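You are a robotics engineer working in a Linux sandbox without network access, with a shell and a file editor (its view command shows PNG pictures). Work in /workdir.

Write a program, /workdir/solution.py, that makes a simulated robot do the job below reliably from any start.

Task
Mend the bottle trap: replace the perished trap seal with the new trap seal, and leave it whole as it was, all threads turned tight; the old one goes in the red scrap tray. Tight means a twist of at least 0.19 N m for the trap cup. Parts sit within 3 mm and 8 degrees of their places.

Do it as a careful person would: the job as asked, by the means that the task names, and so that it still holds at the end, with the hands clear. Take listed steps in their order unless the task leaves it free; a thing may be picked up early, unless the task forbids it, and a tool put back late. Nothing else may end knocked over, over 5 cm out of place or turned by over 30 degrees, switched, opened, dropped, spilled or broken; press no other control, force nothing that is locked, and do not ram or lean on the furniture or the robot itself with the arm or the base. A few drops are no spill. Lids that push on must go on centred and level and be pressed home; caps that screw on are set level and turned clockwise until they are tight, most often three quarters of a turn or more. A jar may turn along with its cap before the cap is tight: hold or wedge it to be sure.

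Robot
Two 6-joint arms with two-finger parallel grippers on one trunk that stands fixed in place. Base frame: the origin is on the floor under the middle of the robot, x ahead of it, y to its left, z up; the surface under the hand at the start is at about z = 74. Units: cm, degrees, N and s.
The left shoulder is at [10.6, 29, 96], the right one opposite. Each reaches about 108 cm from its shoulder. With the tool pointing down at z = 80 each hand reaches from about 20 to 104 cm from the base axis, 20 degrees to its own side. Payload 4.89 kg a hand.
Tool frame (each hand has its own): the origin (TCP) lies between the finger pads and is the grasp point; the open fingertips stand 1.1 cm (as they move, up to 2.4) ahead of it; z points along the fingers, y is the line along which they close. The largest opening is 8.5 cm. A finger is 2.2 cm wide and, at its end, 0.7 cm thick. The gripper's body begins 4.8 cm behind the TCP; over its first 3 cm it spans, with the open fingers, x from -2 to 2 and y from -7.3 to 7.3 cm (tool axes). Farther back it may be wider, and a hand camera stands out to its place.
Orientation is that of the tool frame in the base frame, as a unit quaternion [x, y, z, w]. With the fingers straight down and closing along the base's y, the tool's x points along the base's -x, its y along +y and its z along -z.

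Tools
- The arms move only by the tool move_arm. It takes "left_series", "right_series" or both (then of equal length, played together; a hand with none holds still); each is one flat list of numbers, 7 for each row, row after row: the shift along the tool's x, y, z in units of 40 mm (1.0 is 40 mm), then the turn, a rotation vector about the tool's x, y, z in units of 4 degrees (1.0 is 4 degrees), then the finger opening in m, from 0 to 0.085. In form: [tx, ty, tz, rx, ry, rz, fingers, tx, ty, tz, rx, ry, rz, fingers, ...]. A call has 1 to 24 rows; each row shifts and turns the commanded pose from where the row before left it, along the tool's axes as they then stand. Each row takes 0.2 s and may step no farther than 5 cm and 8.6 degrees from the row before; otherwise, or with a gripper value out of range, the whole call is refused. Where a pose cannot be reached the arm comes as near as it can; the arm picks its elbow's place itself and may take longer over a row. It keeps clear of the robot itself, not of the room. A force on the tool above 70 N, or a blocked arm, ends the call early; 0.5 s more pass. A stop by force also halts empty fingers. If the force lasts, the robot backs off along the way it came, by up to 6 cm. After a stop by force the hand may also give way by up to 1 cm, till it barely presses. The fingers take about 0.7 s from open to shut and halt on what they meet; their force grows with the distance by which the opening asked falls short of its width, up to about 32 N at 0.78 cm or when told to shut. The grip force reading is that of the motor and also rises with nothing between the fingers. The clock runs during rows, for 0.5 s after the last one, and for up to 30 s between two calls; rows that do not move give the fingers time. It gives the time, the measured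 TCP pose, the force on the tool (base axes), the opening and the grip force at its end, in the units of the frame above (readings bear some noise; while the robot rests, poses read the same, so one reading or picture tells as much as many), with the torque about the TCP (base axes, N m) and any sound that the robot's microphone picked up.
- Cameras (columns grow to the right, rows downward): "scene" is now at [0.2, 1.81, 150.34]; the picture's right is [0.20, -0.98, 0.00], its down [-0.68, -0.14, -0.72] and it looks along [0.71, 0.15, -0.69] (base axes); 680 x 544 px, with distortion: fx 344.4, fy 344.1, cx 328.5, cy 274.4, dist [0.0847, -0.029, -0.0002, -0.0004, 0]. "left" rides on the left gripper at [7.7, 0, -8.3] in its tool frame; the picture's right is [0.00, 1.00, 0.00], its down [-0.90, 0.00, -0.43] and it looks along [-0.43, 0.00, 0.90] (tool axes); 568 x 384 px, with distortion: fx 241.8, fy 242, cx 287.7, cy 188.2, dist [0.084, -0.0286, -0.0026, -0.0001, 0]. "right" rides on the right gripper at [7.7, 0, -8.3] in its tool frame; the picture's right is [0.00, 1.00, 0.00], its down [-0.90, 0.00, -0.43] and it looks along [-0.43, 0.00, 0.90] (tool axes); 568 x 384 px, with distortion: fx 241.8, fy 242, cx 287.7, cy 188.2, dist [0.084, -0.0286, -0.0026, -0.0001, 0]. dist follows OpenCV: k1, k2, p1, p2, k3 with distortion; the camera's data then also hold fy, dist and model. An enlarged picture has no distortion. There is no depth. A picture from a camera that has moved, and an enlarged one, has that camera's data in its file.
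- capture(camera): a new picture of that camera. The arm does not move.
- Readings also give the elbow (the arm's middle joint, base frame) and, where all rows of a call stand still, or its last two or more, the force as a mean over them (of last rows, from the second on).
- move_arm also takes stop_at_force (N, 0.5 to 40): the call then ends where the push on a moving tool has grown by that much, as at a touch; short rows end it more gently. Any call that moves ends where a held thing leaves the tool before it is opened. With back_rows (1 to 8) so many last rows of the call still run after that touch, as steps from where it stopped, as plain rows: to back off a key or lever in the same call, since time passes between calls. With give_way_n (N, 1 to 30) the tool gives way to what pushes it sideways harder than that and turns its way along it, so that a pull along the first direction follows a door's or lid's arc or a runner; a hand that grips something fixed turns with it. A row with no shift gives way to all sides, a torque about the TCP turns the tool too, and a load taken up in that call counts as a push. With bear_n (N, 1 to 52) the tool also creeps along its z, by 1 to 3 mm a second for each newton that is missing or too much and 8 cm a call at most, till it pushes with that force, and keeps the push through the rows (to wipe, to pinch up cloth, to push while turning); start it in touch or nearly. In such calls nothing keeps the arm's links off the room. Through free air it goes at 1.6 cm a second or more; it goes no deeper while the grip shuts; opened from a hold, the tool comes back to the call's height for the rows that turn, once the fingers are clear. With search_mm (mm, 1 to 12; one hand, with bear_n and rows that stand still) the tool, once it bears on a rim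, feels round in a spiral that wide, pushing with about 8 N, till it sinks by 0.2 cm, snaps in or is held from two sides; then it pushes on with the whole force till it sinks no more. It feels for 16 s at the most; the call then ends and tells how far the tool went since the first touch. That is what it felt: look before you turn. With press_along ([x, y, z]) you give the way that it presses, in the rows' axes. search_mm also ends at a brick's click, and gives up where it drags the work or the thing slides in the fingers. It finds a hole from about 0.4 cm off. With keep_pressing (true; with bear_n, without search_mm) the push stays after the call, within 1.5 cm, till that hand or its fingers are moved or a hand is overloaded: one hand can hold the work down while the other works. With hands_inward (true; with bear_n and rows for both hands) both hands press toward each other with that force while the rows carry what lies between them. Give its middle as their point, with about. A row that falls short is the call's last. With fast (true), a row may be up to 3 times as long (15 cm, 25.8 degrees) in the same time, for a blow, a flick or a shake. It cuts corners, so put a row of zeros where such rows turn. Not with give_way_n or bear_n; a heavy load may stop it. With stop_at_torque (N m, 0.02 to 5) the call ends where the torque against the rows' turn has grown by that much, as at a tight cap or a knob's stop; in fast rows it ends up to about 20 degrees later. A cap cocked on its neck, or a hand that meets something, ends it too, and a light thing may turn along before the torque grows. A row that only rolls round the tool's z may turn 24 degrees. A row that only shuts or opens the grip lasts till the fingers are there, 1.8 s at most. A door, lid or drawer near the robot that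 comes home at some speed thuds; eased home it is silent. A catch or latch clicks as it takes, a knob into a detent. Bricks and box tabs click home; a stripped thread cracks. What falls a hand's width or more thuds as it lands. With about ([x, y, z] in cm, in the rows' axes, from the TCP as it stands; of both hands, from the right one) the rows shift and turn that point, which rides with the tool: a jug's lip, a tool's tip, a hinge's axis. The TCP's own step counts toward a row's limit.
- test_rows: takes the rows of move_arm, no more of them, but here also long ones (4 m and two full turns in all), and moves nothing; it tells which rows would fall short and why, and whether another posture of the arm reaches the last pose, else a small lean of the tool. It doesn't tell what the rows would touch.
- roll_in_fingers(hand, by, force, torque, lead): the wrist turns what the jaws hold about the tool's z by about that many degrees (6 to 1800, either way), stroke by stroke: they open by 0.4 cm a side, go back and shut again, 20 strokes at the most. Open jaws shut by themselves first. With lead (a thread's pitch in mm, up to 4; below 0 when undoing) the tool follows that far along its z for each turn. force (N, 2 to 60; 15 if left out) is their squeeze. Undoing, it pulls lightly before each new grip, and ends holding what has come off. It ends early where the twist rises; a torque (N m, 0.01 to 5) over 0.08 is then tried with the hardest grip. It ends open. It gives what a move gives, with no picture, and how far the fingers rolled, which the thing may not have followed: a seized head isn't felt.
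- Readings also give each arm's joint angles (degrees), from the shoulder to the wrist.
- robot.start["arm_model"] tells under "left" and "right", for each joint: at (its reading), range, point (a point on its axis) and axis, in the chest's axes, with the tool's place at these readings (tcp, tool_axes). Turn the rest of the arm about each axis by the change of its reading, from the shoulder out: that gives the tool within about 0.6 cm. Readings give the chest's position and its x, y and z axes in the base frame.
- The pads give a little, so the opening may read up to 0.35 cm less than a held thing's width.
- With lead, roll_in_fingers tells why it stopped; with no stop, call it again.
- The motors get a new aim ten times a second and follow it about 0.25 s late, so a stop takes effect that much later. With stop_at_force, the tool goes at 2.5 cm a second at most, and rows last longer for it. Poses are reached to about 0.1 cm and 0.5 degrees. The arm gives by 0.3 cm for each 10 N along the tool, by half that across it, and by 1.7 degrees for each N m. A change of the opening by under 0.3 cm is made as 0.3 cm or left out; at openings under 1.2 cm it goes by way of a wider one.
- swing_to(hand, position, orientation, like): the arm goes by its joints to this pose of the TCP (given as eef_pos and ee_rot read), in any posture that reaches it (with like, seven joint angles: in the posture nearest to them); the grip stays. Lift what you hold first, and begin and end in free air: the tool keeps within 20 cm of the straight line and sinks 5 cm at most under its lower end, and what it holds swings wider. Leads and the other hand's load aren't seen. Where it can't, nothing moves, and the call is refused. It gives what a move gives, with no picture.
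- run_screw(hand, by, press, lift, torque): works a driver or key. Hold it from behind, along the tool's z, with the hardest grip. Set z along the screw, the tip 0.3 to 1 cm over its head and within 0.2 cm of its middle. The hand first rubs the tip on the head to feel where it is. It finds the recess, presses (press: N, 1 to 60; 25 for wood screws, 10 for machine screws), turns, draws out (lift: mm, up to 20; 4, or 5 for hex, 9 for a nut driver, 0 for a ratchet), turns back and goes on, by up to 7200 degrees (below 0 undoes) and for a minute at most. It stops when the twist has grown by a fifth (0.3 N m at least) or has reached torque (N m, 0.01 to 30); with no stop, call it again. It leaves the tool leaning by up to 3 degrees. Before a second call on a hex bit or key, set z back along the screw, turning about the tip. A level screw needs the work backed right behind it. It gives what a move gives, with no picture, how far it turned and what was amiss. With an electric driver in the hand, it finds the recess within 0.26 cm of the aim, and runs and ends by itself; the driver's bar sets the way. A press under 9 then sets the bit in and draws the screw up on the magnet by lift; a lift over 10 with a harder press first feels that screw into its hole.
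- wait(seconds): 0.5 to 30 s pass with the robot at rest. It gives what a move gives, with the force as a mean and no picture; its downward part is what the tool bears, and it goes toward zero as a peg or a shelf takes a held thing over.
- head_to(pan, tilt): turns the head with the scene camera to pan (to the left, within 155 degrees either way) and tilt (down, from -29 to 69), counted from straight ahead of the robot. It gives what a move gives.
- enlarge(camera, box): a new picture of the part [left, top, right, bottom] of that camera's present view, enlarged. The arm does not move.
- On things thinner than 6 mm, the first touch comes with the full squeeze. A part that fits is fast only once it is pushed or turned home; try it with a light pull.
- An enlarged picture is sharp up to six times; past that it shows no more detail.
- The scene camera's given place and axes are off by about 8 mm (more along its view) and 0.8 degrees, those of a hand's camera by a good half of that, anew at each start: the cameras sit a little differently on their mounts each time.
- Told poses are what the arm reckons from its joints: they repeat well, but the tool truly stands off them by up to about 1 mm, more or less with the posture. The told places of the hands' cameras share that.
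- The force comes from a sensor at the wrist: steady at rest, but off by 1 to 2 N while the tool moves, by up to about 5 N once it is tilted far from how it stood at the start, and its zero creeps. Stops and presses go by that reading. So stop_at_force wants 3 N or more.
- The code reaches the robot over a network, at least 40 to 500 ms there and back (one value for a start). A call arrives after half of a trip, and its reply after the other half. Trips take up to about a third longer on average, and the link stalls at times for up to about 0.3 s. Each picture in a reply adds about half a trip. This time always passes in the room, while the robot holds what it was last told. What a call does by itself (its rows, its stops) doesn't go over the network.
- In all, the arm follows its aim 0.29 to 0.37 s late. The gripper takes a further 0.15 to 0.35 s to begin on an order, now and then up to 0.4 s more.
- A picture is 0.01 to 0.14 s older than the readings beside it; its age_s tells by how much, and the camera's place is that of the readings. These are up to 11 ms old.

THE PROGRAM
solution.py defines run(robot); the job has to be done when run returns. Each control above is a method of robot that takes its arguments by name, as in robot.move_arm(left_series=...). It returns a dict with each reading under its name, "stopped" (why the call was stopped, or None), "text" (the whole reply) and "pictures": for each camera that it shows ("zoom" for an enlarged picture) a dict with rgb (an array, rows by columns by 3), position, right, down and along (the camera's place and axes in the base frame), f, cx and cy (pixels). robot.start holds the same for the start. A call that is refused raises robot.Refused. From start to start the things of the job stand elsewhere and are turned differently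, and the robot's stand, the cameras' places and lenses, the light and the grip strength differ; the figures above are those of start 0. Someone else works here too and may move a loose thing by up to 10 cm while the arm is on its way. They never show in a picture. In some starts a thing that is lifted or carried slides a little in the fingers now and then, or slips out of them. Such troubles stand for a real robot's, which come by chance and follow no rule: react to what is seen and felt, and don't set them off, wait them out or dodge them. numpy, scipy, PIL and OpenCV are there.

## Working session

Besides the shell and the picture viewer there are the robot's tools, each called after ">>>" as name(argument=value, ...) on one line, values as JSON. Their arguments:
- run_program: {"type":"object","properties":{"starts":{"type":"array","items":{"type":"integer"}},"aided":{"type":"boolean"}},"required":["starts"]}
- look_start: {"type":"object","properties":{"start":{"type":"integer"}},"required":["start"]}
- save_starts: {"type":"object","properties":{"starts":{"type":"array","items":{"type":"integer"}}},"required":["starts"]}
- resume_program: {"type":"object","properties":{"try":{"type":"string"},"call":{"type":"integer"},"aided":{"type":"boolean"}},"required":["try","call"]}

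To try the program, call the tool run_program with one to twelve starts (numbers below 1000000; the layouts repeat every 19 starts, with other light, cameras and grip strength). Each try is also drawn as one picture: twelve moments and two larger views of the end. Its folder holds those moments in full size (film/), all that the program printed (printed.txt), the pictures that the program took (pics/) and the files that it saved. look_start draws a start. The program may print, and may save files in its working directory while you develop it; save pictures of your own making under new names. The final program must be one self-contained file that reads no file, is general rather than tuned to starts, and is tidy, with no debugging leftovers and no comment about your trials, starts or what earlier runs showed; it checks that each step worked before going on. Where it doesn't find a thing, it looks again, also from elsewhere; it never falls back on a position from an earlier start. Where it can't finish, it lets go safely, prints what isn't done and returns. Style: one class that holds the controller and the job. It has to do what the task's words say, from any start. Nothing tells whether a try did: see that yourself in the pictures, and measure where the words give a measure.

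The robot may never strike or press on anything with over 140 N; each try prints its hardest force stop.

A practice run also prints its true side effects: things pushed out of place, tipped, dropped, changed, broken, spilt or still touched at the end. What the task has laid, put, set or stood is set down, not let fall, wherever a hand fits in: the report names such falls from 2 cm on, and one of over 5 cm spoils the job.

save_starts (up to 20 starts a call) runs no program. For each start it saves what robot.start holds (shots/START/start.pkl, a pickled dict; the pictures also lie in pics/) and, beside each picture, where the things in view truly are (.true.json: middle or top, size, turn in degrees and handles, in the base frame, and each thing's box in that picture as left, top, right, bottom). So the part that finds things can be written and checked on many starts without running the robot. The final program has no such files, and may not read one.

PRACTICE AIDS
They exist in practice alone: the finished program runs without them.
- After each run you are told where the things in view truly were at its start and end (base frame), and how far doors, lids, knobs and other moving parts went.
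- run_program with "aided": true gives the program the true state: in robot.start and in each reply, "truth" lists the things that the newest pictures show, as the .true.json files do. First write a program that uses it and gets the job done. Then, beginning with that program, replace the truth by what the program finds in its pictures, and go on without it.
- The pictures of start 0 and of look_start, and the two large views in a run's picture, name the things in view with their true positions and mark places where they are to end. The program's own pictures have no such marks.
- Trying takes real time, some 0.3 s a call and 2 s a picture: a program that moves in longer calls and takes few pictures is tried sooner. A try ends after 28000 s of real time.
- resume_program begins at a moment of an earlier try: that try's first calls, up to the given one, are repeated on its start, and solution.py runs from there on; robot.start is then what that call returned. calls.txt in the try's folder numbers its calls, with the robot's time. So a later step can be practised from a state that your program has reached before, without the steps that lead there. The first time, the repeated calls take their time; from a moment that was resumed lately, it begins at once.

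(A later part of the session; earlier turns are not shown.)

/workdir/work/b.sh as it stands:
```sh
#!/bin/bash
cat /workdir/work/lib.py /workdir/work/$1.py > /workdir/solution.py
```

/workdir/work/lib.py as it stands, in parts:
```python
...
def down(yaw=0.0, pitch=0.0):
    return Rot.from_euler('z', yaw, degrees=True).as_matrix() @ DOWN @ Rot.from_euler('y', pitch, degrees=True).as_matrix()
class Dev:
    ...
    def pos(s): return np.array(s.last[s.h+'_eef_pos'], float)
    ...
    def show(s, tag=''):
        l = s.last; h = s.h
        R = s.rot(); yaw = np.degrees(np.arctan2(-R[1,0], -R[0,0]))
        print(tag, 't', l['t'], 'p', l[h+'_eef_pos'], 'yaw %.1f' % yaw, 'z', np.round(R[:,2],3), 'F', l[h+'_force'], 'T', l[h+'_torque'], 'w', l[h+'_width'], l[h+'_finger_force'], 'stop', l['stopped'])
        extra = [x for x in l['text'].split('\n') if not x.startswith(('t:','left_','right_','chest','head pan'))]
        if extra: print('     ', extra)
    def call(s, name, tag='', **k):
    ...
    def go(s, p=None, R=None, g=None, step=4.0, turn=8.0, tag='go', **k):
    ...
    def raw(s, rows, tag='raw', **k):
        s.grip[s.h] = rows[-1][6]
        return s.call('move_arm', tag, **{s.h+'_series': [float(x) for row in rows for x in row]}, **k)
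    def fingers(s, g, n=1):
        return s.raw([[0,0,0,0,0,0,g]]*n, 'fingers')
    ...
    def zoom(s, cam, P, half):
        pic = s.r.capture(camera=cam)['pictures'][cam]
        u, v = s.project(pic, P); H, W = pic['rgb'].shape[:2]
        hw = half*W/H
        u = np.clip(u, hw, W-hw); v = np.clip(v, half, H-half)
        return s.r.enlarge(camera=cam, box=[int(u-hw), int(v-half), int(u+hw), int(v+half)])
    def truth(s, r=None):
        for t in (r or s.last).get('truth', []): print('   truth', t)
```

```bash
cd /workdir; grep -v -e "'name': '\(new\|red\|leaf\|scrap\)" -e 'joints allow.*\]"\]$' runs/004_start1/printed.txt | cut -c1-260 | head -60
```

```text
go t 81.2 p [58.59, 5.21, 86.4] yaw 152.3 z [ 0.003  0.003 -1.   ] F [0.4, 0.4, 0.4] T [-0.07, 0.04, 0.01] w 7.51 0.1 stop None
fingers t 83.5 p [58.49, 4.99, 86.45] yaw 152.2 z [ 0.002 -0.007 -1.   ] F [-0.1, -5.8, 1.7] T [-0.04, 0.1, 0.02] w 5.4 34.9 stop None
pull t 84.7 p [58.49, 4.99, 86.46] yaw 152.2 z [ 0.002 -0.007 -1.   ] F [0.2, -3.2, 0.0] T [0.0, 0.04, -0.03] w 5.4 34.8 stop stopped in row 2 (left hand): the force on the tool changed by as much as was asked; the commanded pose now lies on the row's line, as
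      ["left joints allow a turn about the tool's z of: [350.0, 0.0]", "stopped in row 2 (left hand): the force on the tool changed by as much as was asked; the commanded pose now lies on the row's line, as far along as the tool got"]
   truth {'name': 'trap cup', 'centre': [58.5, 5.0, 85.5], 'size': [5.7, 5.7, 6.6], 'yaw': 42.0, 'tilt': 0, 'foot_top_z': [82.2, 88.8]}
back t 86.0 p [58.49, 4.99, 86.46] yaw 152.2 z [ 0.002 -0.007 -1.   ] F [-0.2, -5.9, 1.3] T [0.03, 0.04, 0.0] w 5.4 35.0 stop None
turn t 87.2 p [58.49, 5.0, 86.46] yaw 152.5 z [ 0.002 -0.007 -1.   ] F [-2.7, -8.6, 1.2] T [0.06, 0.04, -0.04] w 5.4 34.9 stop None
pull t 88.3 p [58.49, 4.99, 86.46] yaw 152.6 z [ 0.002 -0.007 -1.   ] F [0.4, -2.0, 0.0] T [-0.09, 0.02, 0.03] w 5.4 34.9 stop stopped in row 2 (left hand): the force on the tool changed by as much as was asked; the commanded pose now lies on the row's line, a
      ["left joints allow a turn about the tool's z of: [350.0, 0.0]", "stopped in row 2 (left hand): the force on the tool changed by as much as was asked; the commanded pose now lies on the row's line, as far along as the tool got"]
   truth {'name': 'trap cup', 'centre': [58.5, 5.0, 85.5], 'size': [5.7, 5.7, 6.6], 'yaw': 42.0, 'tilt': 0, 'foot_top_z': [82.2, 88.8]}
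back t 89.7 p [58.49, 5.0, 86.46] yaw 152.6 z [ 0.002 -0.007 -1.   ] F [-3.0, -7.3, 2.3] T [0.01, 0.06, 0.04] w 5.4 34.3 stop None
turn t 90.7 p [58.49, 5.0, 86.45] yaw 152.6 z [ 0.002 -0.009 -1.   ] F [-3.1, -11.4, 0.3] T [0.36, -0.09, -0.04] w 5.4 34.4 stop None
pull t 91.8 p [58.49, 4.99, 86.45] yaw 152.6 z [ 0.002 -0.009 -1.   ] F [-0.4, -1.7, -0.5] T [-0.03, -0.01, 0.02] w 5.4 35.3 stop stopped in row 2 (left hand): the force on the tool changed by as much as was asked; the commanded pose now lies on the row's line
      ["left joints allow a turn about the tool's z of: [350.0, 0.0]", "stopped in row 2 (left hand): the force on the tool changed by as much as was asked; the commanded pose now lies on the row's line, as far along as the tool got"]
   truth {'name': 'trap cup', 'centre': [58.5, 5.0, 85.5], 'size': [5.7, 5.7, 6.6], 'yaw': 42.0, 'tilt': 0, 'foot_top_z': [82.2, 88.8]}
back t 93.2 p [58.49, 4.99, 86.45] yaw 152.6 z [ 0.002 -0.009 -1.   ] F [-0.8, -0.5, 2.0] T [0.1, -0.03, 0.0] w 5.4 34.3 stop None
turn t 94.2 p [58.49, 5.0, 86.45] yaw 152.6 z [ 0.002 -0.009 -1.   ] F [-0.3, -3.5, 1.8] T [0.11, -0.03, 0.01] w 5.4 34.9 stop None
pull t 95.4 p [58.49, 5.0, 86.45] yaw 152.6 z [ 0.002 -0.009 -1.   ] F [0.2, -3.8, -0.5] T [0.07, -0.08, 0.01] w 5.4 34.7 stop stopped in row 3 (left hand): the force on the tool changed by as much as was asked; the commanded pose now lies on the row's line, a
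      ["left joints allow a turn about the tool's z of: [350.0, 0.0]", "stopped in row 3 (left hand): the force on the tool changed by as much as was asked; the commanded pose now lies on the row's line, as far along as the tool got"]
   truth {'name': 'trap cup', 'centre': [58.5, 5.0, 85.5], 'size': [5.7, 5.7, 6.6], 'yaw': 42.0, 'tilt': 0, 'foot_top_z': [82.2, 88.8]}
back t 96.8 p [58.49, 5.0, 86.45] yaw 152.6 z [ 0.002 -0.009 -1.   ] F [-0.5, -3.6, 1.7] T [0.12, -0.06, 0.0] w 5.4 34.6 stop None
turn t 97.8 p [58.49, 5.0, 86.45] yaw 152.5 z [ 0.002 -0.009 -1.   ] F [-3.3, -7.9, 1.4] T [0.57, -0.17, -0.04] w 5.4 35.2 stop None
pull t 99.0 p [58.49, 5.0, 86.45] yaw 152.6 z [ 0.002 -0.011 -1.   ] F [0.2, -6.8, -0.4] T [0.8, -0.28, -0.04] w 5.4 34.7 stop stopped in row 2 (left hand): the force on the tool changed by as much as was asked; the commanded pose now lies on the row's line, a
      ["left joints allow a turn about the tool's z of: [350.0, 0.0]", "stopped in row 2 (left hand): the force on the tool changed by as much as was asked; the commanded pose now lies on the row's line, as far along as the tool got"]
   truth {'name': 'trap cup', 'centre': [58.5, 5.0, 85.5], 'size': [5.7, 5.7, 6.6], 'yaw': 42.0, 'tilt': 0, 'foot_top_z': [82.2, 88.8]}
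back t 100.4 p [58.49, 5.01, 86.44] yaw 152.5 z [ 0.001 -0.015 -1.   ] F [-4.4, -9.2, 2.1] T [0.14, -0.17, -0.03] w 5.4 34.8 stop None
turn t 101.4 p [58.49, 5.01, 86.44] yaw 152.5 z [ 0.    -0.016 -1.   ] F [-2.9, -12.0, 2.0] T [-0.08, 0.04, -0.03] w 5.4 34.5 stop None
pull t 102.6 p [58.49, 5.01, 86.44] yaw 152.5 z [ 0.001 -0.015 -1.   ] F [-2.8, -10.1, 0.1] T [0.59, -0.2, -0.04] w 5.4 34.7 stop stopped in row 2 (left hand): the force on the tool changed by as much as was asked; the commanded pose now lies on the row's line
      ["left joints allow a turn about the tool's z of: [350.0, 0.0]", "stopped in row 2 (left hand): the force on the tool changed by as much as was asked; the commanded pose now lies on the row's line, as far along as the tool got"]
   truth {'name': 'trap cup', 'centre': [58.5, 5.0, 85.5], 'size': [5.7, 5.7, 6.6], 'yaw': 42.0, 'tilt': 0, 'foot_top_z': [82.2, 88.8]}
back t 103.9 p [58.49, 5.01, 86.44] yaw 152.5 z [ 0.002 -0.015 -1.   ] F [-3.5, -8.6, 4.1] T [-0.19, 0.16, 0.03] w 5.4 35.1 stop None
turn t 105.0 p [58.49, 5.01, 86.44] yaw 152.9 z [ 0.003 -0.015 -1.   ] F [-2.1, -10.1, 2.0] T [0.13, -0.05, 0.03] w 5.4 34.4 stop None
pull t 106.0 p [58.48, 5.01, 86.44] yaw 152.9 z [ 0.003 -0.013 -1.   ] F [-0.3, -1.4, 0.9] T [0.22, -0.18, -0.04] w 5.4 34.6 stop stopped in row 2 (left hand): the force on the tool changed by as much as was asked; the commanded pose now lies on the row's line
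      ["left joints allow a turn about the tool's z of: [350.0, 0.0]", "stopped in row 2 (left hand): the force on the tool changed by as much as was asked; the commanded pose now lies on the row's line, as far along as the tool got"]
   truth {'name': 'trap cup', 'centre': [58.5, 5.0, 85.5], 'size': [5.7, 5.7, 6.6], 'yaw': 43.0, 'tilt': 0, 'foot_top_z': [82.2, 88.8]}
back t 107.4 p [58.48, 5.01, 86.44] yaw 152.9 z [ 0.003 -0.013 -1.   ] F [-0.7, -3.3, 2.6] T [0.06, -0.07, 0.02] w 5.4 34.9 stop None
turn t 108.4 p [58.48, 5.01, 86.44] yaw 152.9 z [ 0.003 -0.013 -1.   ] F [-0.6, -3.1, 2.4] T [0.05, -0.06, 0.0] w 5.4 34.7 stop None
pull t 109.6 p [58.48, 5.0, 86.44] yaw 152.9 z [ 0.003 -0.013 -1.   ] F [-0.6, -0.4, 0.3] T [0.01, -0.15, -0.01] w 5.4 34.9 stop stopped in row 3 (left hand): the force on the tool changed by as much as was asked; the commanded pose now lies on the row's line,
      ["left joints allow a turn about the tool's z of: [350.0, 0.0]", "stopped in row 3 (left hand): the force on the tool changed by as much as was asked; the commanded pose now lies on the row's line, as far along as the tool got"]
   truth {'name': 'trap cup', 'centre': [58.5, 5.0, 85.5], 'size': [5.7, 5.7, 6.6], 'yaw': 43.0, 'tilt': 0, 'foot_top_z': [82.2, 88.8]}
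back t 111.0 p [58.48, 5.01, 86.44] yaw 152.9 z [ 0.003 -0.013 -1.   ] F [-0.8, -3.0, 2.3] T [0.06, -0.07, 0.01] w 5.4 34.5 stop None
turn t 112.0 p [58.48, 5.01, 86.44] yaw 152.9 z [ 0.003 -0.013 -1.   ] F [-3.8, -5.4, 2.5] T [0.05, -0.11, 0.02] w 5.4 34.9 stop None
go t 113.3 p [58.48, 5.01, 86.44] yaw 152.9 z [ 0.003 -0.013 -1.   ] F [-0.2, -3.8, 0.6] T [0.08, -0.08, -0.01] w 5.4 34.4 stop stopped in row 2 (left hand): the force on the tool changed by as much as was asked; the commanded pose now lies on the row's line, 
      ["left joints allow a turn about the tool's z of: [350.0, 0.0]", "stopped in row 2 (left hand): the force on the tool changed by as much as was asked; the commanded pose now lies on the row's line, as far along as the tool got"]
go t 118.1 p [58.46, 5.01, 86.32] yaw -0.1 z [-0.006  0.    -1.   ] F [-0.9, -6.7, 0.3] T [0.25, 0.24, 0.04] w 5.4 34.4 stop None
go t 119.2 p [57.43, 5.06, 86.53] yaw -0.8 z [-0.008 -0.01  -1.   ] F [1.1, -5.0, 0.0] T [0.62, 0.08, -0.09] w 5.35 32.4 stop stopped in row 3 (left hand): the force on the tool passed its limit at 83 N (the readings are from after the stop); the commanded pos
      ["left joints allow a turn about the tool's z of: [190.0, -150.0]", 'stops so far: 1, the hardest at 83 N', 'stopped in row 3 (left hand): the force on the tool passed its limit at 83 N (the readings are from after the stop); the commanded pose is now th
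go t 120.2 p [57.44, 5.05, 86.53] yaw -0.6 z [-0.008 -0.01  -1.   ] F [0.0, 0.6, -0.3] T [0.35, -0.08, -0.01] w 5.35 32.5 stop stopped in row 1 (left hand): the force on the tool changed by as much as was asked; the commanded pose now lies on the row's line, a
      ["left joints allow a turn about the tool's z of: [190.0, -150.0]", 'stops so far: 1, the hardest at 83 N', "stopped in row 1 (left hand): the force on the tool changed by as much as was asked; the commanded pose now lies on the row's line, as far along 
fingers t 121.6 p [57.48, 5.16, 86.64] yaw -0.6 z [-0.006 -0.02  -1.   ] F [-0.8, -0.3, 0.3] T [0.05, -0.11, 0.03] w 8.52 0.0 stop None
      ["left joints allow a turn about the tool's z of: [190.0, -150.0]", 'stops so far: 1, the hardest at 83 N']
go t 123.6 p [48.0, 21.95, 97.96] yaw -0.6 z [-0.006 -0.022 -1.   ] F [-0.2, -0.3, 0.1] T [0.04, -0.03, -0.01] w 8.52 0.0 stop None
      ["left joints allow a turn about the tool's z of: [180.0, -160.0]", 'stops so far: 1, the hardest at 83 N']
go t 125.4 p [58.45, 4.91, 97.96] yaw -0.6 z [-0.01  -0.016 -1.   ] F [0.3, -0.6, 0.0] T [0.07, 0.05, 0.01] w 8.52 0.0 stop None
      ["left joints allow a turn about the tool's z of: [190.0, -150.0]", 'stops so far: 1, the hardest at 83 N']
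   truth {'name': 'trap cup', 'centre': [58.5, 5.0, 85.3], 'size': [5.7, 5.7, 6.6], 'yaw': 174.0, 'tilt': 0, 'foot_top_z': [82.0, 88.6]}
go t 127.7 p [51.59, 5.03, 90.07] yaw -0.1 z [ 0.502 -0.001 -0.865] F [-0.2, 2.8, 0.1] T [-0.32, 0.03, -0.17] w 8.52 0.1 stop None
      ["left joints allow a turn about the tool's z of: [200.0, -140.0]", 'stops so far: 1, the hardest at 83 N']
   truth {'name': 'trap cup', 'centre': [58.5, 5.0, 85.3], 'size': [5.7, 5.7, 6.6], 'yaw': 174.0, 'tilt': 0, 'foot_top_z': [82.0, 88.6]}
go t 130.4 p [47.9, 22.07, 104.91] yaw 0.1 z [ 0.006 -0.004 -1.   ] F [0.6, -0.5, 0.0] T [0.08, 0.07, 0.0] w 8.52 0.1 stop None
```

```bash
cd /workdir; grep "83 N (the" runs/004_start1/printed.txt | head -1; python3 - <<'EOF'
import re
s=open('/workdir/work/lib.py').read()
s=s.replace("""extra = [x for x in l['text'].split('\\n') if not x.startswith(('t:','left_','right_','chest','head pan'))]""","""extra = [x[:200] for x in l['text'].split('\\n') if not x.startswith(('t:','left_','right_','chest','head pan','left joints','right joints','stopped','stops so'))]""")
s=s.replace("'stop', l['stopped'])","'stop', (l['stopped'] or '')[:90])")
s=s.replace("""        for t in (r or s.last).get('truth', []): print('   truth', t)""","""        for t in (r or s.last).get('truth', []):
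            if not any(k in t['name'] for k in ('tray','leaflet')): print('   truth', t['name'], t['centre'], t['size'], t['yaw'], t['tilt'], t['foot_top_z'])""")
open('/workdir/work/lib.py','w').write(s)
EOF
cat > work/e2.py <<'EOF'
def run(robot):
    d = Dev(robot)
    C = np.array([58.5, 5.0])
    d.go([*C, 86.4], down(20), g=0.075)
    d.go([*C, 86.4], down(-90), g=0.075)
    d.fingers(0.0)
    free = False
    for k in range(8):
        d.raw([[0,0,-0.03/4,0,0,-30/4/2*1,0]]*1+[[0,0,0,0,0,-30/4/2,0]], 'turn')
        r = d.raw([[0,0,-0.1,0,0,0,0]]*3, 'pull', stop_at_force=6)
        d.truth(robot.capture(camera='left'))
        if not r['stopped']: free = True; break
    if not free: return
    d.go(d.pos()+[0,0,10], step=1, stop_at_force=8)
    d.go(None, down(0))
    d.go([48, 22, 95])
    d.go([48, 22, 76], step=1, stop_at_force=5)
    d.fingers(0.085)
    d.go([48, 22, 98])
    d.go([*C, 98])
    d.truth(d.zoom('left', [*C, 84], 60))
    d.go([C[0]-7, C[1], 90], down(0, -30))
    d.truth(d.zoom('left', [*C, 84], 70))
    d.go([48, 22, 105], down(0))
    d.truth(d.zoom('scene', [*C, 82], 45))
EOF
work/b.sh e2
```

```text
go t 119.2 p [57.43, 5.06, 86.53] yaw -0.8 z [-0.008 -0.01  -1.   ] F [1.1, -5.0, 0.0] T [0.62, 0.08, -0.09] w 5.35 32.4 stop stopped in row 3 (left hand): the force on the tool passed its limit at 83 N (the readings are from after the stop); the commanded pose is now the measured one
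```

>>> resume_program(try="003_start1", call=10, aided=true)

```text
start 1: the program ran to its end; ended at 132 s after 42 calls; force stops 1, the hardest at 70 N; side effects: none; picture: runs/005_start1/film.png
truly, at the start (base frame, cm): new trap seal middle [54.4, -6.5, 74.4], turned 73.0 degrees; trap cup middle [58.5, 5.0, 84.7], turned -90.0 degrees; red scrap tray top [61.5, -22.0, 74.4], turned -90.0 degrees; scrap tray middle [61.5, -22.0, 75.2], turned -90.0 degrees; leaflet middle [80.7, -2.7, 87.3], turned -92.0 degrees
truly, at the end (base frame, cm): new trap seal middle [54.4, -6.5, 74.4], turned 73.0 degrees; trap cup middle [58.5, 5.0, 85.5], turned 123.0 degrees; red scrap tray top [61.5, -22.0, 74.4], turned -90.0 degrees; scrap tray middle [61.5, -22.0, 75.2], turned -90.0 degrees; leaflet middle [80.7, -2.7, 87.3], turned -92.0 degrees
(left hand): the force on the tool changed by as much as was asked; the c
   truth new trap seal [54.4, -6.5, 74.4] [4.7, 4.7, 0.8] 73.0 0 [74.0, 74.8]
   truth trap cup [58.5, 5.0, 85.6] [5.7, 5.7, 6.6] -108.0 0 [82.3, 88.9]
turn t 110.2 p [58.48, 4.99, 86.62] yaw 149.7 z [-0.005  0.003 -1.   ] F [0.5, -0.6, -0.4] T [0.06, 0.05, 0.0] w 5.4 34.4 stop 
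pull t 111.6 p [58.46, 5.01, 87.83] yaw 149.7 z [-0.003  0.003 -1.   ] F [0.3, 0.6, -1.2] T [-0.1, 0.04, -0.01] w 5.4 34.5 stop 
   truth new trap seal [54.4, -6.5, 74.4] [4.7, 4.7, 0.8] 73.0 0 [74.0, 74.8]
   truth trap cup [58.5, 5.0, 86.9] [5.7, 5.7, 6.6] -78.0 0 [83.6, 90.2]
go t 114.0 p [58.45, 5.01, 90.05] yaw 149.7 z [-0.003  0.005 -1.   ] F [0.0, -0.2, -0.4] T [0.03, 0.04, 0.03] w 5.35 33.8 stop stopped in row 4 (left hand): the force on the tool changed by as much as was asked; the c
go t 118.7 p [58.5, 4.99, 89.94] yaw 0.2 z [ 0.002  0.002 -1.   ] F [-0.7, -0.4, -3.8] T [0.0, -0.07, 0.01] w 5.35 34.0 stop 
go t 119.8 p [58.02, 5.05, 90.07] yaw -0.1 z [ 0.008 -0.02  -1.   ] F [2.8, -4.0, -3.5] T [-0.09, -0.01, 0.01] w 5.33 32.5 stop stopped in row 3 (left hand): the force on the tool passed its limit at 70 N (the readings
go t 121.0 p [58.02, 5.05, 90.07] yaw -0.2 z [ 0.008 -0.022 -1.   ] F [0.2, -1.1, -2.2] T [-0.05, -0.02, -0.04] w 5.28 32.6 stop stopped in row 1 (left hand): the force on the tool changed by as much as was asked; the c
fingers t 122.4 p [57.94, 5.14, 90.19] yaw -0.1 z [ 0.008 -0.022 -1.   ] F [0.1, 0.2, 0.0] T [-0.03, 0.02, 0.01] w 8.52 0.1 stop 
go t 124.6 p [48.01, 22.0, 98.08] yaw -0.1 z [ 0.008 -0.024 -1.   ] F [0.7, 0.1, 0.1] T [-0.03, 0.09, 0.01] w 8.52 0.1 stop 
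go t 126.4 p [58.53, 4.98, 97.89] yaw -0.2 z [ 0.006 -0.02  -1.   ] F [-0.1, -0.2, 0.4] T [0.03, -0.03, 0.0] w 8.52 0.1 stop 
   truth new trap seal [54.4, -6.5, 74.4] [4.7, 4.7, 0.8] 73.0 0 [74.0, 74.8]
   truth trap cup [58.5, 5.0, 85.5] [5.7, 5.7, 6.6] 123.0 0 [82.2, 88.8]
go t 128.7 p [51.57, 5.06, 90.06] yaw 0.2 z [ 0.502 -0.005 -0.865] F [0.0, 2.8, 0.2] T [-0.33, 0.05, -0.16] w 8.52 0.0 stop 
   truth new trap seal [54.4, -6.5, 74.4] [4.7, 4.7, 0.8] 73.0 0 [74.0, 74.8]
   truth trap cup [58.5, 5.0, 85.5] [5.7, 5.7, 6.6] 123.0 0 [82.2, 88.8]
go t 131.4 p [47.84, 21.91, 105.1] yaw 0.1 z [-0.002 -0.002 -1.   ] F [0.5, -0.2, 0.1] T [0.05, 0.06, 0.0] w 8.52 0.0 stop 
   truth new trap seal [54.4, -6.5, 74.4] [4.7, 4.7, 0.8] 73.0 0 [74.0, 74.8]
   truth trap cup [58.5, 5.0, 85.5] [5.7, 5.7, 6.6] 123.0 0 [82.2, 88.8]
```

```bash
cd /workdir; grep -v "new trap" runs/005_start1/printed.txt | cut -c1-200 | head -36
```

```text
go t 83.4 p [58.47, 5.0, 86.39] yaw 20.1 z [ 0.001 -0.006 -1.   ] F [0.3, 0.3, 0.3] T [-0.04, 0.04, 0.0] w 7.51 0.1 stop 
go t 87.1 p [58.47, 4.99, 86.39] yaw -90.2 z [ 0.     0.006 -1.   ] F [0.2, 0.3, -0.1] T [-0.04, 0.02, 0.0] w 7.51 0.2 stop 
fingers t 89.3 p [58.47, 4.99, 86.4] yaw -90.3 z [ 0.     0.006 -1.   ] F [0.1, 0.4, 0.2] T [-0.05, 0.01, 0.01] w 5.4 34.6 stop 
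turn t 90.5 p [58.48, 4.99, 86.43] yaw -59.9 z [-0.002  0.004 -1.   ] F [0.7, -0.1, 0.0] T [0.03, 0.08, -0.04] w 5.4 34.4 stop 
pull t 91.8 p [58.48, 4.99, 86.43] yaw -59.9 z [-0.002  0.004 -1.   ] F [-0.1, 0.3, -0.1] T [0.03, 0.11, 0.03] w 5.4 34.5 stop stopped in row 3 (left hand): the force on the tool changed by as much as
   truth trap cup [58.5, 5.0, 85.5] [5.7, 5.7, 6.6] 72.0 0 [82.2, 88.8]
turn t 93.3 p [58.48, 5.0, 86.45] yaw -30.3 z [-0.005  0.003 -1.   ] F [0.0, 0.7, -0.2] T [-0.1, -0.02, -0.02] w 5.4 34.7 stop 
pull t 94.6 p [58.48, 5.0, 86.45] yaw -30.3 z [-0.005  0.003 -1.   ] F [-1.3, 1.1, -0.2] T [-0.1, -0.03, 0.02] w 5.4 34.1 stop stopped in row 3 (left hand): the force on the tool changed by as much as
   truth trap cup [58.5, 5.0, 85.5] [5.7, 5.7, 6.6] 102.0 0 [82.2, 88.8]
turn t 96.1 p [58.49, 5.0, 86.48] yaw -0.1 z [-0.006  0.    -1.   ] F [0.6, 0.6, -0.5] T [-0.25, 0.09, -0.05] w 5.4 34.1 stop 
pull t 97.4 p [58.49, 5.0, 86.48] yaw -0.1 z [-0.006  0.    -1.   ] F [0.0, 0.3, -0.2] T [0.04, 0.12, 0.0] w 5.4 34.4 stop stopped in row 3 (left hand): the force on the tool changed by as much as was
   truth trap cup [58.5, 5.0, 85.5] [5.7, 5.7, 6.6] 132.0 0 [82.2, 88.8]
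turn t 98.9 p [58.49, 4.99, 86.52] yaw 29.9 z [-0.003 -0.003 -1.   ] F [-0.3, 0.2, 0.1] T [-0.18, -0.01, -0.02] w 5.4 34.4 stop 
pull t 100.2 p [58.49, 4.99, 86.52] yaw 30.0 z [-0.006 -0.002 -1.   ] F [-0.6, 0.1, -0.5] T [0.05, 0.04, 0.0] w 5.4 34.5 stop stopped in row 3 (left hand): the force on the tool changed by as much as 
   truth trap cup [58.5, 5.0, 85.6] [5.7, 5.7, 6.6] 162.0 0 [82.3, 88.9]
turn t 101.7 p [58.48, 4.98, 86.54] yaw 60.1 z [ 0.002  0.001 -1.   ] F [-0.5, 0.5, -0.2] T [-0.14, -0.06, -0.03] w 5.4 35.0 stop 
pull t 103.0 p [58.48, 4.98, 86.54] yaw 60.1 z [ 0.002  0.001 -1.   ] F [-1.1, 0.6, 0.0] T [0.0, 0.06, -0.01] w 5.4 34.2 stop stopped in row 3 (left hand): the force on the tool changed by as much as 
   truth trap cup [58.5, 5.0, 85.6] [5.7, 5.7, 6.6] -168.0 0 [82.3, 88.9]
turn t 104.5 p [58.48, 4.98, 86.57] yaw 89.8 z [ 0.     0.003 -1.   ] F [0.2, 0.1, -0.2] T [-0.02, 0.05, -0.04] w 5.4 34.1 stop 
pull t 105.7 p [58.48, 4.98, 86.57] yaw 89.8 z [ 0.     0.003 -1.   ] F [-0.2, 0.5, -1.2] T [-0.03, 0.01, 0.01] w 5.4 34.4 stop stopped in row 2 (left hand): the force on the tool changed by as much a
   truth trap cup [58.5, 5.0, 85.6] [5.7, 5.7, 6.6] -138.0 0 [82.3, 88.9]
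turn t 107.4 p [58.47, 4.99, 86.6] yaw 119.9 z [-0.002  0.004 -1.   ] F [0.5, 0.0, 0.2] T [-0.01, 0.04, -0.04] w 5.4 34.0 stop 
pull t 108.6 p [58.47, 4.99, 86.6] yaw 119.9 z [-0.002  0.004 -1.   ] F [-0.2, 0.3, -0.6] T [-0.01, 0.03, 0.0] w 5.4 34.4 stop stopped in row 3 (left hand): the force on the tool changed by as much as
   truth trap cup [58.5, 5.0, 85.6] [5.7, 5.7, 6.6] -108.0 0 [82.3, 88.9]
turn t 110.2 p [58.48, 4.99, 86.62] yaw 149.7 z [-0.005  0.003 -1.   ] F [0.5, -0.6, -0.4] T [0.06, 0.05, 0.0] w 5.4 34.4 stop 
pull t 111.6 p [58.46, 5.01, 87.83] yaw 149.7 z [-0.003  0.003 -1.   ] F [0.3, 0.6, -1.2] T [-0.1, 0.04, -0.01] w 5.4 34.5 stop 
   truth trap cup [58.5, 5.0, 86.9] [5.7, 5.7, 6.6] -78.0 0 [83.6, 90.2]
go t 114.0 p [58.45, 5.01, 90.05] yaw 149.7 z [-0.003  0.005 -1.   ] F [0.0, -0.2, -0.4] T [0.03, 0.04, 0.03] w 5.35 33.8 stop stopped in row 4 (left hand): the force on the tool changed by as much as
go t 118.7 p [58.5, 4.99, 89.94] yaw 0.2 z [ 0.002  0.002 -1.   ] F [-0.7, -0.4, -3.8] T [0.0, -0.07, 0.01] w 5.35 34.0 stop 
go t 119.8 p [58.02, 5.05, 90.07] yaw -0.1 z [ 0.008 -0.02  -1.   ] F [2.8, -4.0, -3.5] T [-0.09, -0.01, 0.01] w 5.33 32.5 stop stopped in row 3 (left hand): the force on the tool passed its limit at 
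go t 121.0 p [58.02, 5.05, 90.07] yaw -0.2 z [ 0.008 -0.022 -1.   ] F [0.2, -1.1, -2.2] T [-0.05, -0.02, -0.04] w 5.28 32.6 stop stopped in row 1 (left hand): the force on the tool changed by as much 
fingers t 122.4 p [57.94, 5.14, 90.19] yaw -0.1 z [ 0.008 -0.022 -1.   ] F [0.1, 0.2, 0.0] T [-0.03, 0.02, 0.01] w 8.52 0.1 stop 
go t 124.6 p [48.01, 22.0, 98.08] yaw -0.1 z [ 0.008 -0.024 -1.   ] F [0.7, 0.1, 0.1] T [-0.03, 0.09, 0.01] w 8.52 0.1 stop 
go t 126.4 p [58.53, 4.98, 97.89] yaw -0.2 z [ 0.006 -0.02  -1.   ] F [-0.1, -0.2, 0.4] T [0.03, -0.03, 0.0] w 8.52 0.1 stop 
   truth trap cup [58.5, 5.0, 85.5] [5.7, 5.7, 6.6] 123.0 0 [82.2, 88.8]
go t 128.7 p [51.57, 5.06, 90.06] yaw 0.2 z [ 0.502 -0.005 -0.865] F [0.0, 2.8, 0.2] T [-0.33, 0.05, -0.16] w 8.52 0.0 stop 
```

View /workdir/runs/005_start1/film.png

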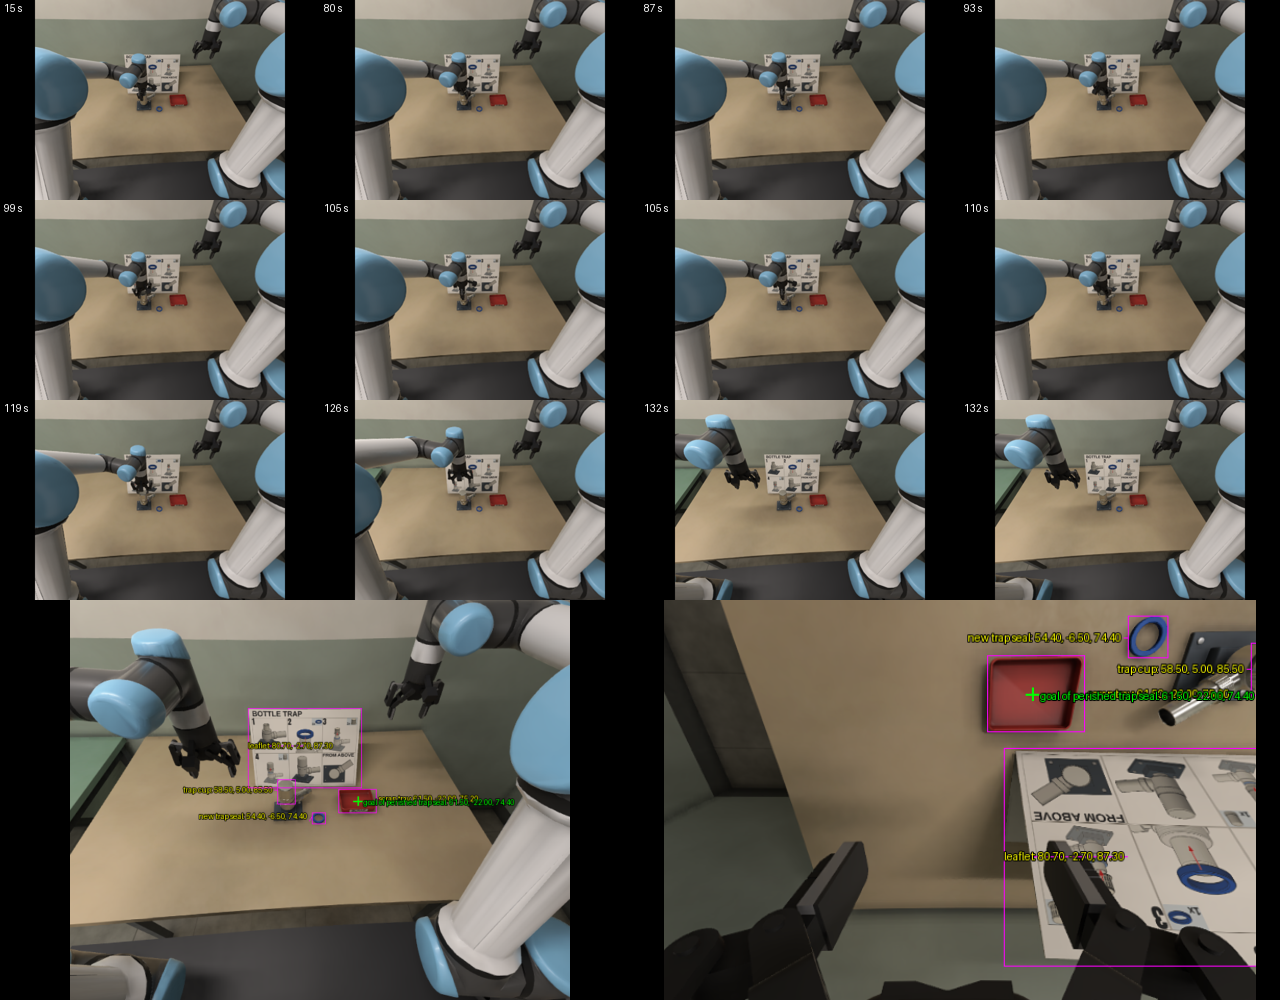

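```bash
cd /workdir; sed -n 28,42p runs/005_start1/calls.txt; cat >> work/lib.py <<'EOF'
def look_rot(cam_pos, target, roll_up=(0,0,1)):
    """tool pose so that hand camera at cam_pos looks at target, camera above the tool."""
    a = np.array(target,float)-cam_pos; a/=np.linalg.norm(a)
    up = np.array(roll_up,float); dn = -(up - a*(up@a)); dn/=np.linalg.norm(dn)
    rt = np.cross(dn, a)
    Cb = np.column_stack([rt, dn, a]); Ct = np.array([[0,-0.902,-0.431],[1,0,0],[0,-0.431,0.902]])
    R = Rot.from_matrix(Cb @ Ct.T).as_matrix()
    return np.array(cam_pos)-R@np.array([7.7,0,-8.3]), R
EOF
cat > work/e3.py <<'EOF'
def run(robot):
    d = Dev(robot); e = Dev(robot, 'right')
    C = np.array([58.5, 5.0])
    p, R = look_rot(np.array([50,-20,92.]), [*C, 84])
    print(p, R)
    r = robot.swing_to(hand='right', position=list(p+[0,0,8]), orientation=list(Rot.from_matrix(R).as_quat()))
    e.last = r; e.show()
    e.go(p, R)
    d.truth(d.zoom('right', [*C, 84], 60))
    for k in range(12):
        r = d.raw([[0,0,-0.1,0,0,0,0]]*2+[[0,0,0,0,0,0,0]]*3, 'lift', stop_at_force=15)
        if k in (2,4,7): d.truth(d.zoom('right', [*C, 85], 60))
        if r['stopped']: break
    d.truth(d.zoom('right', [*C, 85], 60))
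EOF
work/b.sh e3
```

```text
28 103.2 s capture
29 104.5 s move_arm
30 105.7 s move_arm
31 105.9 s capture
32 107.4 s move_arm
33 108.6 s move_arm
34 108.8 s capture
35 110.2 s move_arm
36 111.6 s move_arm
37 111.8 s capture
38 114.0 s move_arm
39 118.7 s move_arm
40 119.8 s move_arm
41 121.0 s move_arm
42 122.4 s move_arm
```

>>> resume_program(try="005_start1", call=37, aided=true)

```text
start 1: the program ran to its end; ended at 142 s after 24 calls; force stops 0; side effects: hk cup is still touched; picture: runs/006_start1/film.png
truly, at the start (base frame, cm): new trap seal middle [54.4, -6.5, 74.4], turned 73.0 degrees; trap cup middle [58.5, 5.0, 84.7], turned -90.0 degrees; red scrap tray top [61.5, -22.0, 74.4], turned -90.0 degrees; scrap tray middle [61.5, -22.0, 75.2], turned -90.0 degrees; leaflet middle [80.7, -2.7, 87.3], turned -92.0 degrees
truly, at the end (base frame, cm): new trap seal middle [54.4, -6.5, 74.4], turned 73.0 degrees; hair sieve middle [58.5, 5.0, 85.5], turned -90.0 degrees; trap cup middle [58.5, 4.9, 95.2], turned -79.0 degrees; perished trap seal middle [58.5, 5.0, 83.2], turned -90.0 degrees; scrap tray middle [61.5, -22.0, 75.2], turned -90.0 degrees; leaflet middle [80.7, -2.7, 87.3], turned -92.0 degrees
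26] yaw 149.7 z [-0.003  0.003 -1.   ] F [0.2, 0.1, -1.3] T [-0.01, 0.04, 0.0] w 5.35 34.4 stop 
   truth new trap seal [54.4, -6.5, 74.4] [4.7, 4.7, 0.8] 73.0 0 [74.0, 74.8]
   truth hair sieve [58.5, 5.0, 85.5] [4.7, 4.7, 3.9] -90.0 0 [83.6, 87.5]
   truth trap cup [58.5, 5.0, 88.0] [5.7, 5.7, 6.6] -79.0 0 [84.7, 91.3]
   truth perished trap seal [58.5, 5.0, 83.2] [4.7, 4.7, 0.8] -90.0 0 [82.8, 83.6]
lift t 125.0 p [58.47, 5.01, 90.99] yaw 149.7 z [-0.003  0.003 -1.   ] F [0.4, -0.2, -1.7] T [0.03, 0.05, 0.01] w 5.35 34.0 stop 
lift t 126.8 p [58.45, 5.0, 91.81] yaw 149.7 z [-0.003  0.003 -1.   ] F [0.0, 0.2, -1.4] T [-0.02, 0.01, 0.0] w 5.35 34.4 stop 
   truth new trap seal [54.4, -6.5, 74.4] [4.7, 4.7, 0.8] 73.0 0 [74.0, 74.8]
   truth hair sieve [58.5, 5.0, 85.5] [4.7, 4.7, 3.9] -90.0 0 [83.6, 87.5]
   truth trap cup [58.5, 5.0, 89.6] [5.7, 5.7, 6.6] -79.0 0 [86.3, 92.9]
   truth perished trap seal [58.5, 5.0, 83.2] [4.7, 4.7, 0.8] -90.0 0 [82.8, 83.6]
lift t 129.3 p [58.47, 4.99, 92.6] yaw 149.7 z [-0.003  0.003 -1.   ] F [0.1, 0.0, -1.3] T [0.0, 0.0, -0.01] w 5.35 34.1 stop 
lift t 131.1 p [58.46, 4.99, 93.38] yaw 149.7 z [-0.003  0.003 -1.   ] F [0.0, 0.1, -0.8] T [0.0, -0.01, -0.01] w 5.35 34.1 stop 
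lift t 133.0 p [58.51, 4.99, 94.26] yaw 149.7 z [-0.003  0.003 -1.   ] F [-0.1, 0.2, -1.0] T [-0.03, -0.02, 0.0] w 5.35 34.1 stop 
   truth new trap seal [54.4, -6.5, 74.4] [4.7, 4.7, 0.8] 73.0 0 [74.0, 74.8]
   truth hair sieve [58.5, 5.0, 85.5] [4.7, 4.7, 3.9] -90.0 0 [83.6, 87.5]
   truth trap cup [58.5, 5.0, 92.0] [5.7, 5.7, 6.6] -79.0 0 [88.7, 95.3]
   truth perished trap seal [58.5, 5.0, 83.2] [4.7, 4.7, 0.8] -90.0 0 [82.8, 83.6]
lift t 135.4 p [58.48, 4.99, 94.99] yaw 149.7 z [-0.003  0.003 -1.   ] F [0.2, 0.7, -1.2] T [-0.11, 0.03, 0.01] w 5.35 34.3 stop 
lift t 137.2 p [58.5, 4.99, 95.89] yaw 149.7 z [-0.003  0.003 -1.   ] F [-0.3, -0.6, -1.1] T [0.08, -0.02, -0.01] w 5.35 33.8 stop 
lift t 139.1 p [58.49, 4.9, 96.61] yaw 149.7 z [-0.003  0.003 -1.   ] F [0.5, 0.0, -0.9] T [0.01, 0.08, 0.0] w 5.35 34.1 stop 
lift t 140.9 p [58.46, 4.9, 97.44] yaw 149.7 z [-0.003  0.003 -1.   ] F [-0.1, -0.6, -0.6] T [0.08, -0.02, -0.01] w 5.35 34.1 stop 
   truth new trap seal [54.4, -6.5, 74.4] [4.7, 4.7, 0.8] 73.0 0 [74.0, 74.8]
   truth hair sieve [58.5, 5.0, 85.5] [4.7, 4.7, 3.9] -90.0 0 [83.6, 87.5]
   truth trap cup [58.5, 4.9, 95.2] [5.7, 5.7, 6.6] -79.0 0 [91.9, 98.5]
   truth perished trap seal [58.5, 5.0, 83.2] [4.7, 4.7, 0.8] -90.0 0 [82.8, 83.6]
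```

```bash
cd /workdir; head -12 runs/006_start1/printed.txt | cut -c1-200; ls runs/006_start1/pics; cat runs/006_start1/calls.txt | tail -26; cat > work/tile.py <<'EOF'
import sys, numpy as np
from PIL import Image
out=sys.argv[1]; cols=int(sys.argv[2]); fs=sys.argv[3:]
ims=[Image.open(f).convert('RGB') for f in fs]
W=max(i.width for i in ims); H=max(i.height for i in ims)
rows=(len(ims)+cols-1)//cols
T=Image.new('RGB',(W*cols,H*rows))
for k,i in enumerate(ims): T.paste(i,((k%cols)*W,(k//cols)*H))
if T.width>1800: T=T.resize((1800,int(T.height*1800/T.width)),Image.LANCZOS)
T.save(out)
EOF
python3 work/tile.py work/t.png 2 $(ls runs/006_start1/pics/*zoom.png | sed -n '2,5p')
```

```text
[ 53.01542498 -11.13110301  85.64155062] [[-4.86059742e-02  9.46772745e-01  3.18211925e-01]
 [-1.42958748e-01 -3.21902733e-01  9.35917425e-01]
 [ 9.88534398e-01  3.88578059e-16  1.50995842e-01]]
 t 115.0 p [53.07, -11.1, 93.65] yaw 72.0 z [0.321 0.936 0.147] F [3.0, 9.0, 2.9] T [-0.16, 0.0, -0.1] w 8.52 0.0 stop 
go t 116.4 p [53.04, -11.09, 85.61] yaw 69.5 z [0.315 0.937 0.154] F [2.1, 9.8, 2.6] T [-0.1, -0.01, -0.22] w 8.52 0.0 stop 
   truth new trap seal [54.4, -6.5, 74.4] [4.7, 4.7, 0.8] 73.0 0 [74.0, 74.8]
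   truth trap cup [58.5, 5.0, 85.7] [5.7, 5.7, 6.6] -79.0 0 [82.4, 89.0]
lift t 118.9 p [58.47, 5.01, 88.63] yaw 149.7 z [-0.003  0.003 -1.   ] F [0.0, -0.6, -1.5] T [0.08, 0.0, 0.01] w 5.35 34.7 stop 
lift t 120.7 p [58.44, 5.01, 89.43] yaw 149.7 z [-0.003  0.003 -1.   ] F [0.1, 0.5, -1.7] T [-0.07, 0.01, -0.01] w 5.35 33.9 stop 
lift t 122.5 p [58.47, 5.03, 90.26] yaw 149.7 z [-0.003  0.003 -1.   ] F [0.2, 0.1, -1.3] T [-0.01, 0.04, 0.0] w 5.35 34.4 stop 
   truth new trap seal [54.4, -6.5, 74.4] [4.7, 4.7, 0.8] 73.0 0 [74.0, 74.8]
   truth hair sieve [58.5, 5.0, 85.5] [4.7, 4.7, 3.9] -90.0 0 [83.6, 87.5]
048_left.json
048_left.png
052_right.json
052_right.png
053_zoom.json
053_zoom.png
057_right.json
057_right.png
059_zoom.json
059_zoom.png
062_right.json
062_right.png
063_zoom.json
063_zoom.png
068_right.json
068_right.png
069_zoom.json
069_zoom.png
075_right.json
075_right.png
076_zoom.json
076_zoom.png
36 111.6 s move_arm
37 111.8 s capture
38 115.0 s swing_to
39 116.4 s move_arm
40 116.6 s capture
41 116.9 s enlarge
42 118.9 s move_arm
43 120.7 s move_arm
44 122.5 s move_arm
45 122.7 s capture
46 123.0 s enlarge
47 125.0 s move_arm
48 126.8 s move_arm
49 127.0 s capture
50 127.4 s enlarge
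51 129.3 s move_arm
52 131.1 s move_arm
53 133.0 s move_arm
54 133.2 s capture
55 133.5 s enlarge
56 135.4 s move_arm
57 137.2 s move_arm
58 139.1 s move_arm
59 140.9 s move_arm
60 141.1 s capture
61 141.4 s enlarge
```

View /workdir/work/t.png

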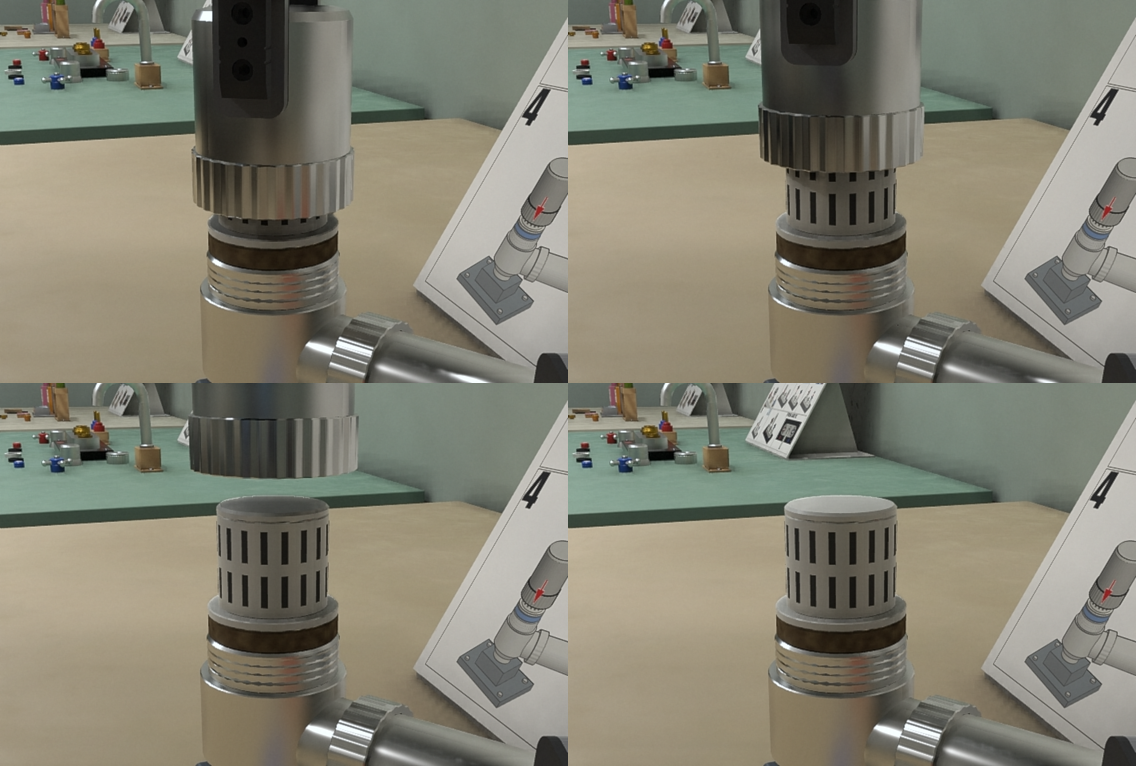

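```bash
cd /workdir; cat > work/e4.py <<'EOF'
def run(robot):
    d = Dev(robot); e = Dev(robot, 'right')
    d.grip['left']=0
    C = np.array([58.5, 5.0])
    d.go([*C, 99], down(70))
    d.go([*C, 99], down(0))
    d.truth(d.zoom('left', [*C, 90], 150))
    d.go([48, 22, 99])
    d.go([48, 22, 83])
    d.go([48, 22, 76], step=0.5, stop_at_force=4)
    d.fingers(0.085)
    d.go([48, 22, 98], down(0))
    d.go([*C, 98], down(0))
    d.truth(d.zoom('left', [*C, 84], 60))
    d.go([*C, 93], down(0), g=0.06)
    d.truth(d.zoom('left', [*C, 84], 80))
    d.go([*C, 86.6], down(0), step=1, stop_at_force=5)
    d.fingers(0.036)
    d.truth(d.zoom('right', [*C, 85], 60))
    r = d.go([*C, 93], down(0), step=0.5, stop_at_force=20)
    d.truth(d.zoom('right', [*C, 85], 60))
    if r['stopped']: return
    d.go([58, 22, 93])
    d.truth(d.zoom('right', [*C, 84], 40))
    d.go([58, 22, 80])
    d.go([58, 22, 75], step=0.5, stop_at_force=4)
    d.fingers(0.085)
    d.go([58, 22, 93], down(0))
    d.go([*C, 93], down(0))
    d.truth(d.zoom('left', [*C, 84], 60))
EOF
work/b.sh e4
```

```text
(no output)
```

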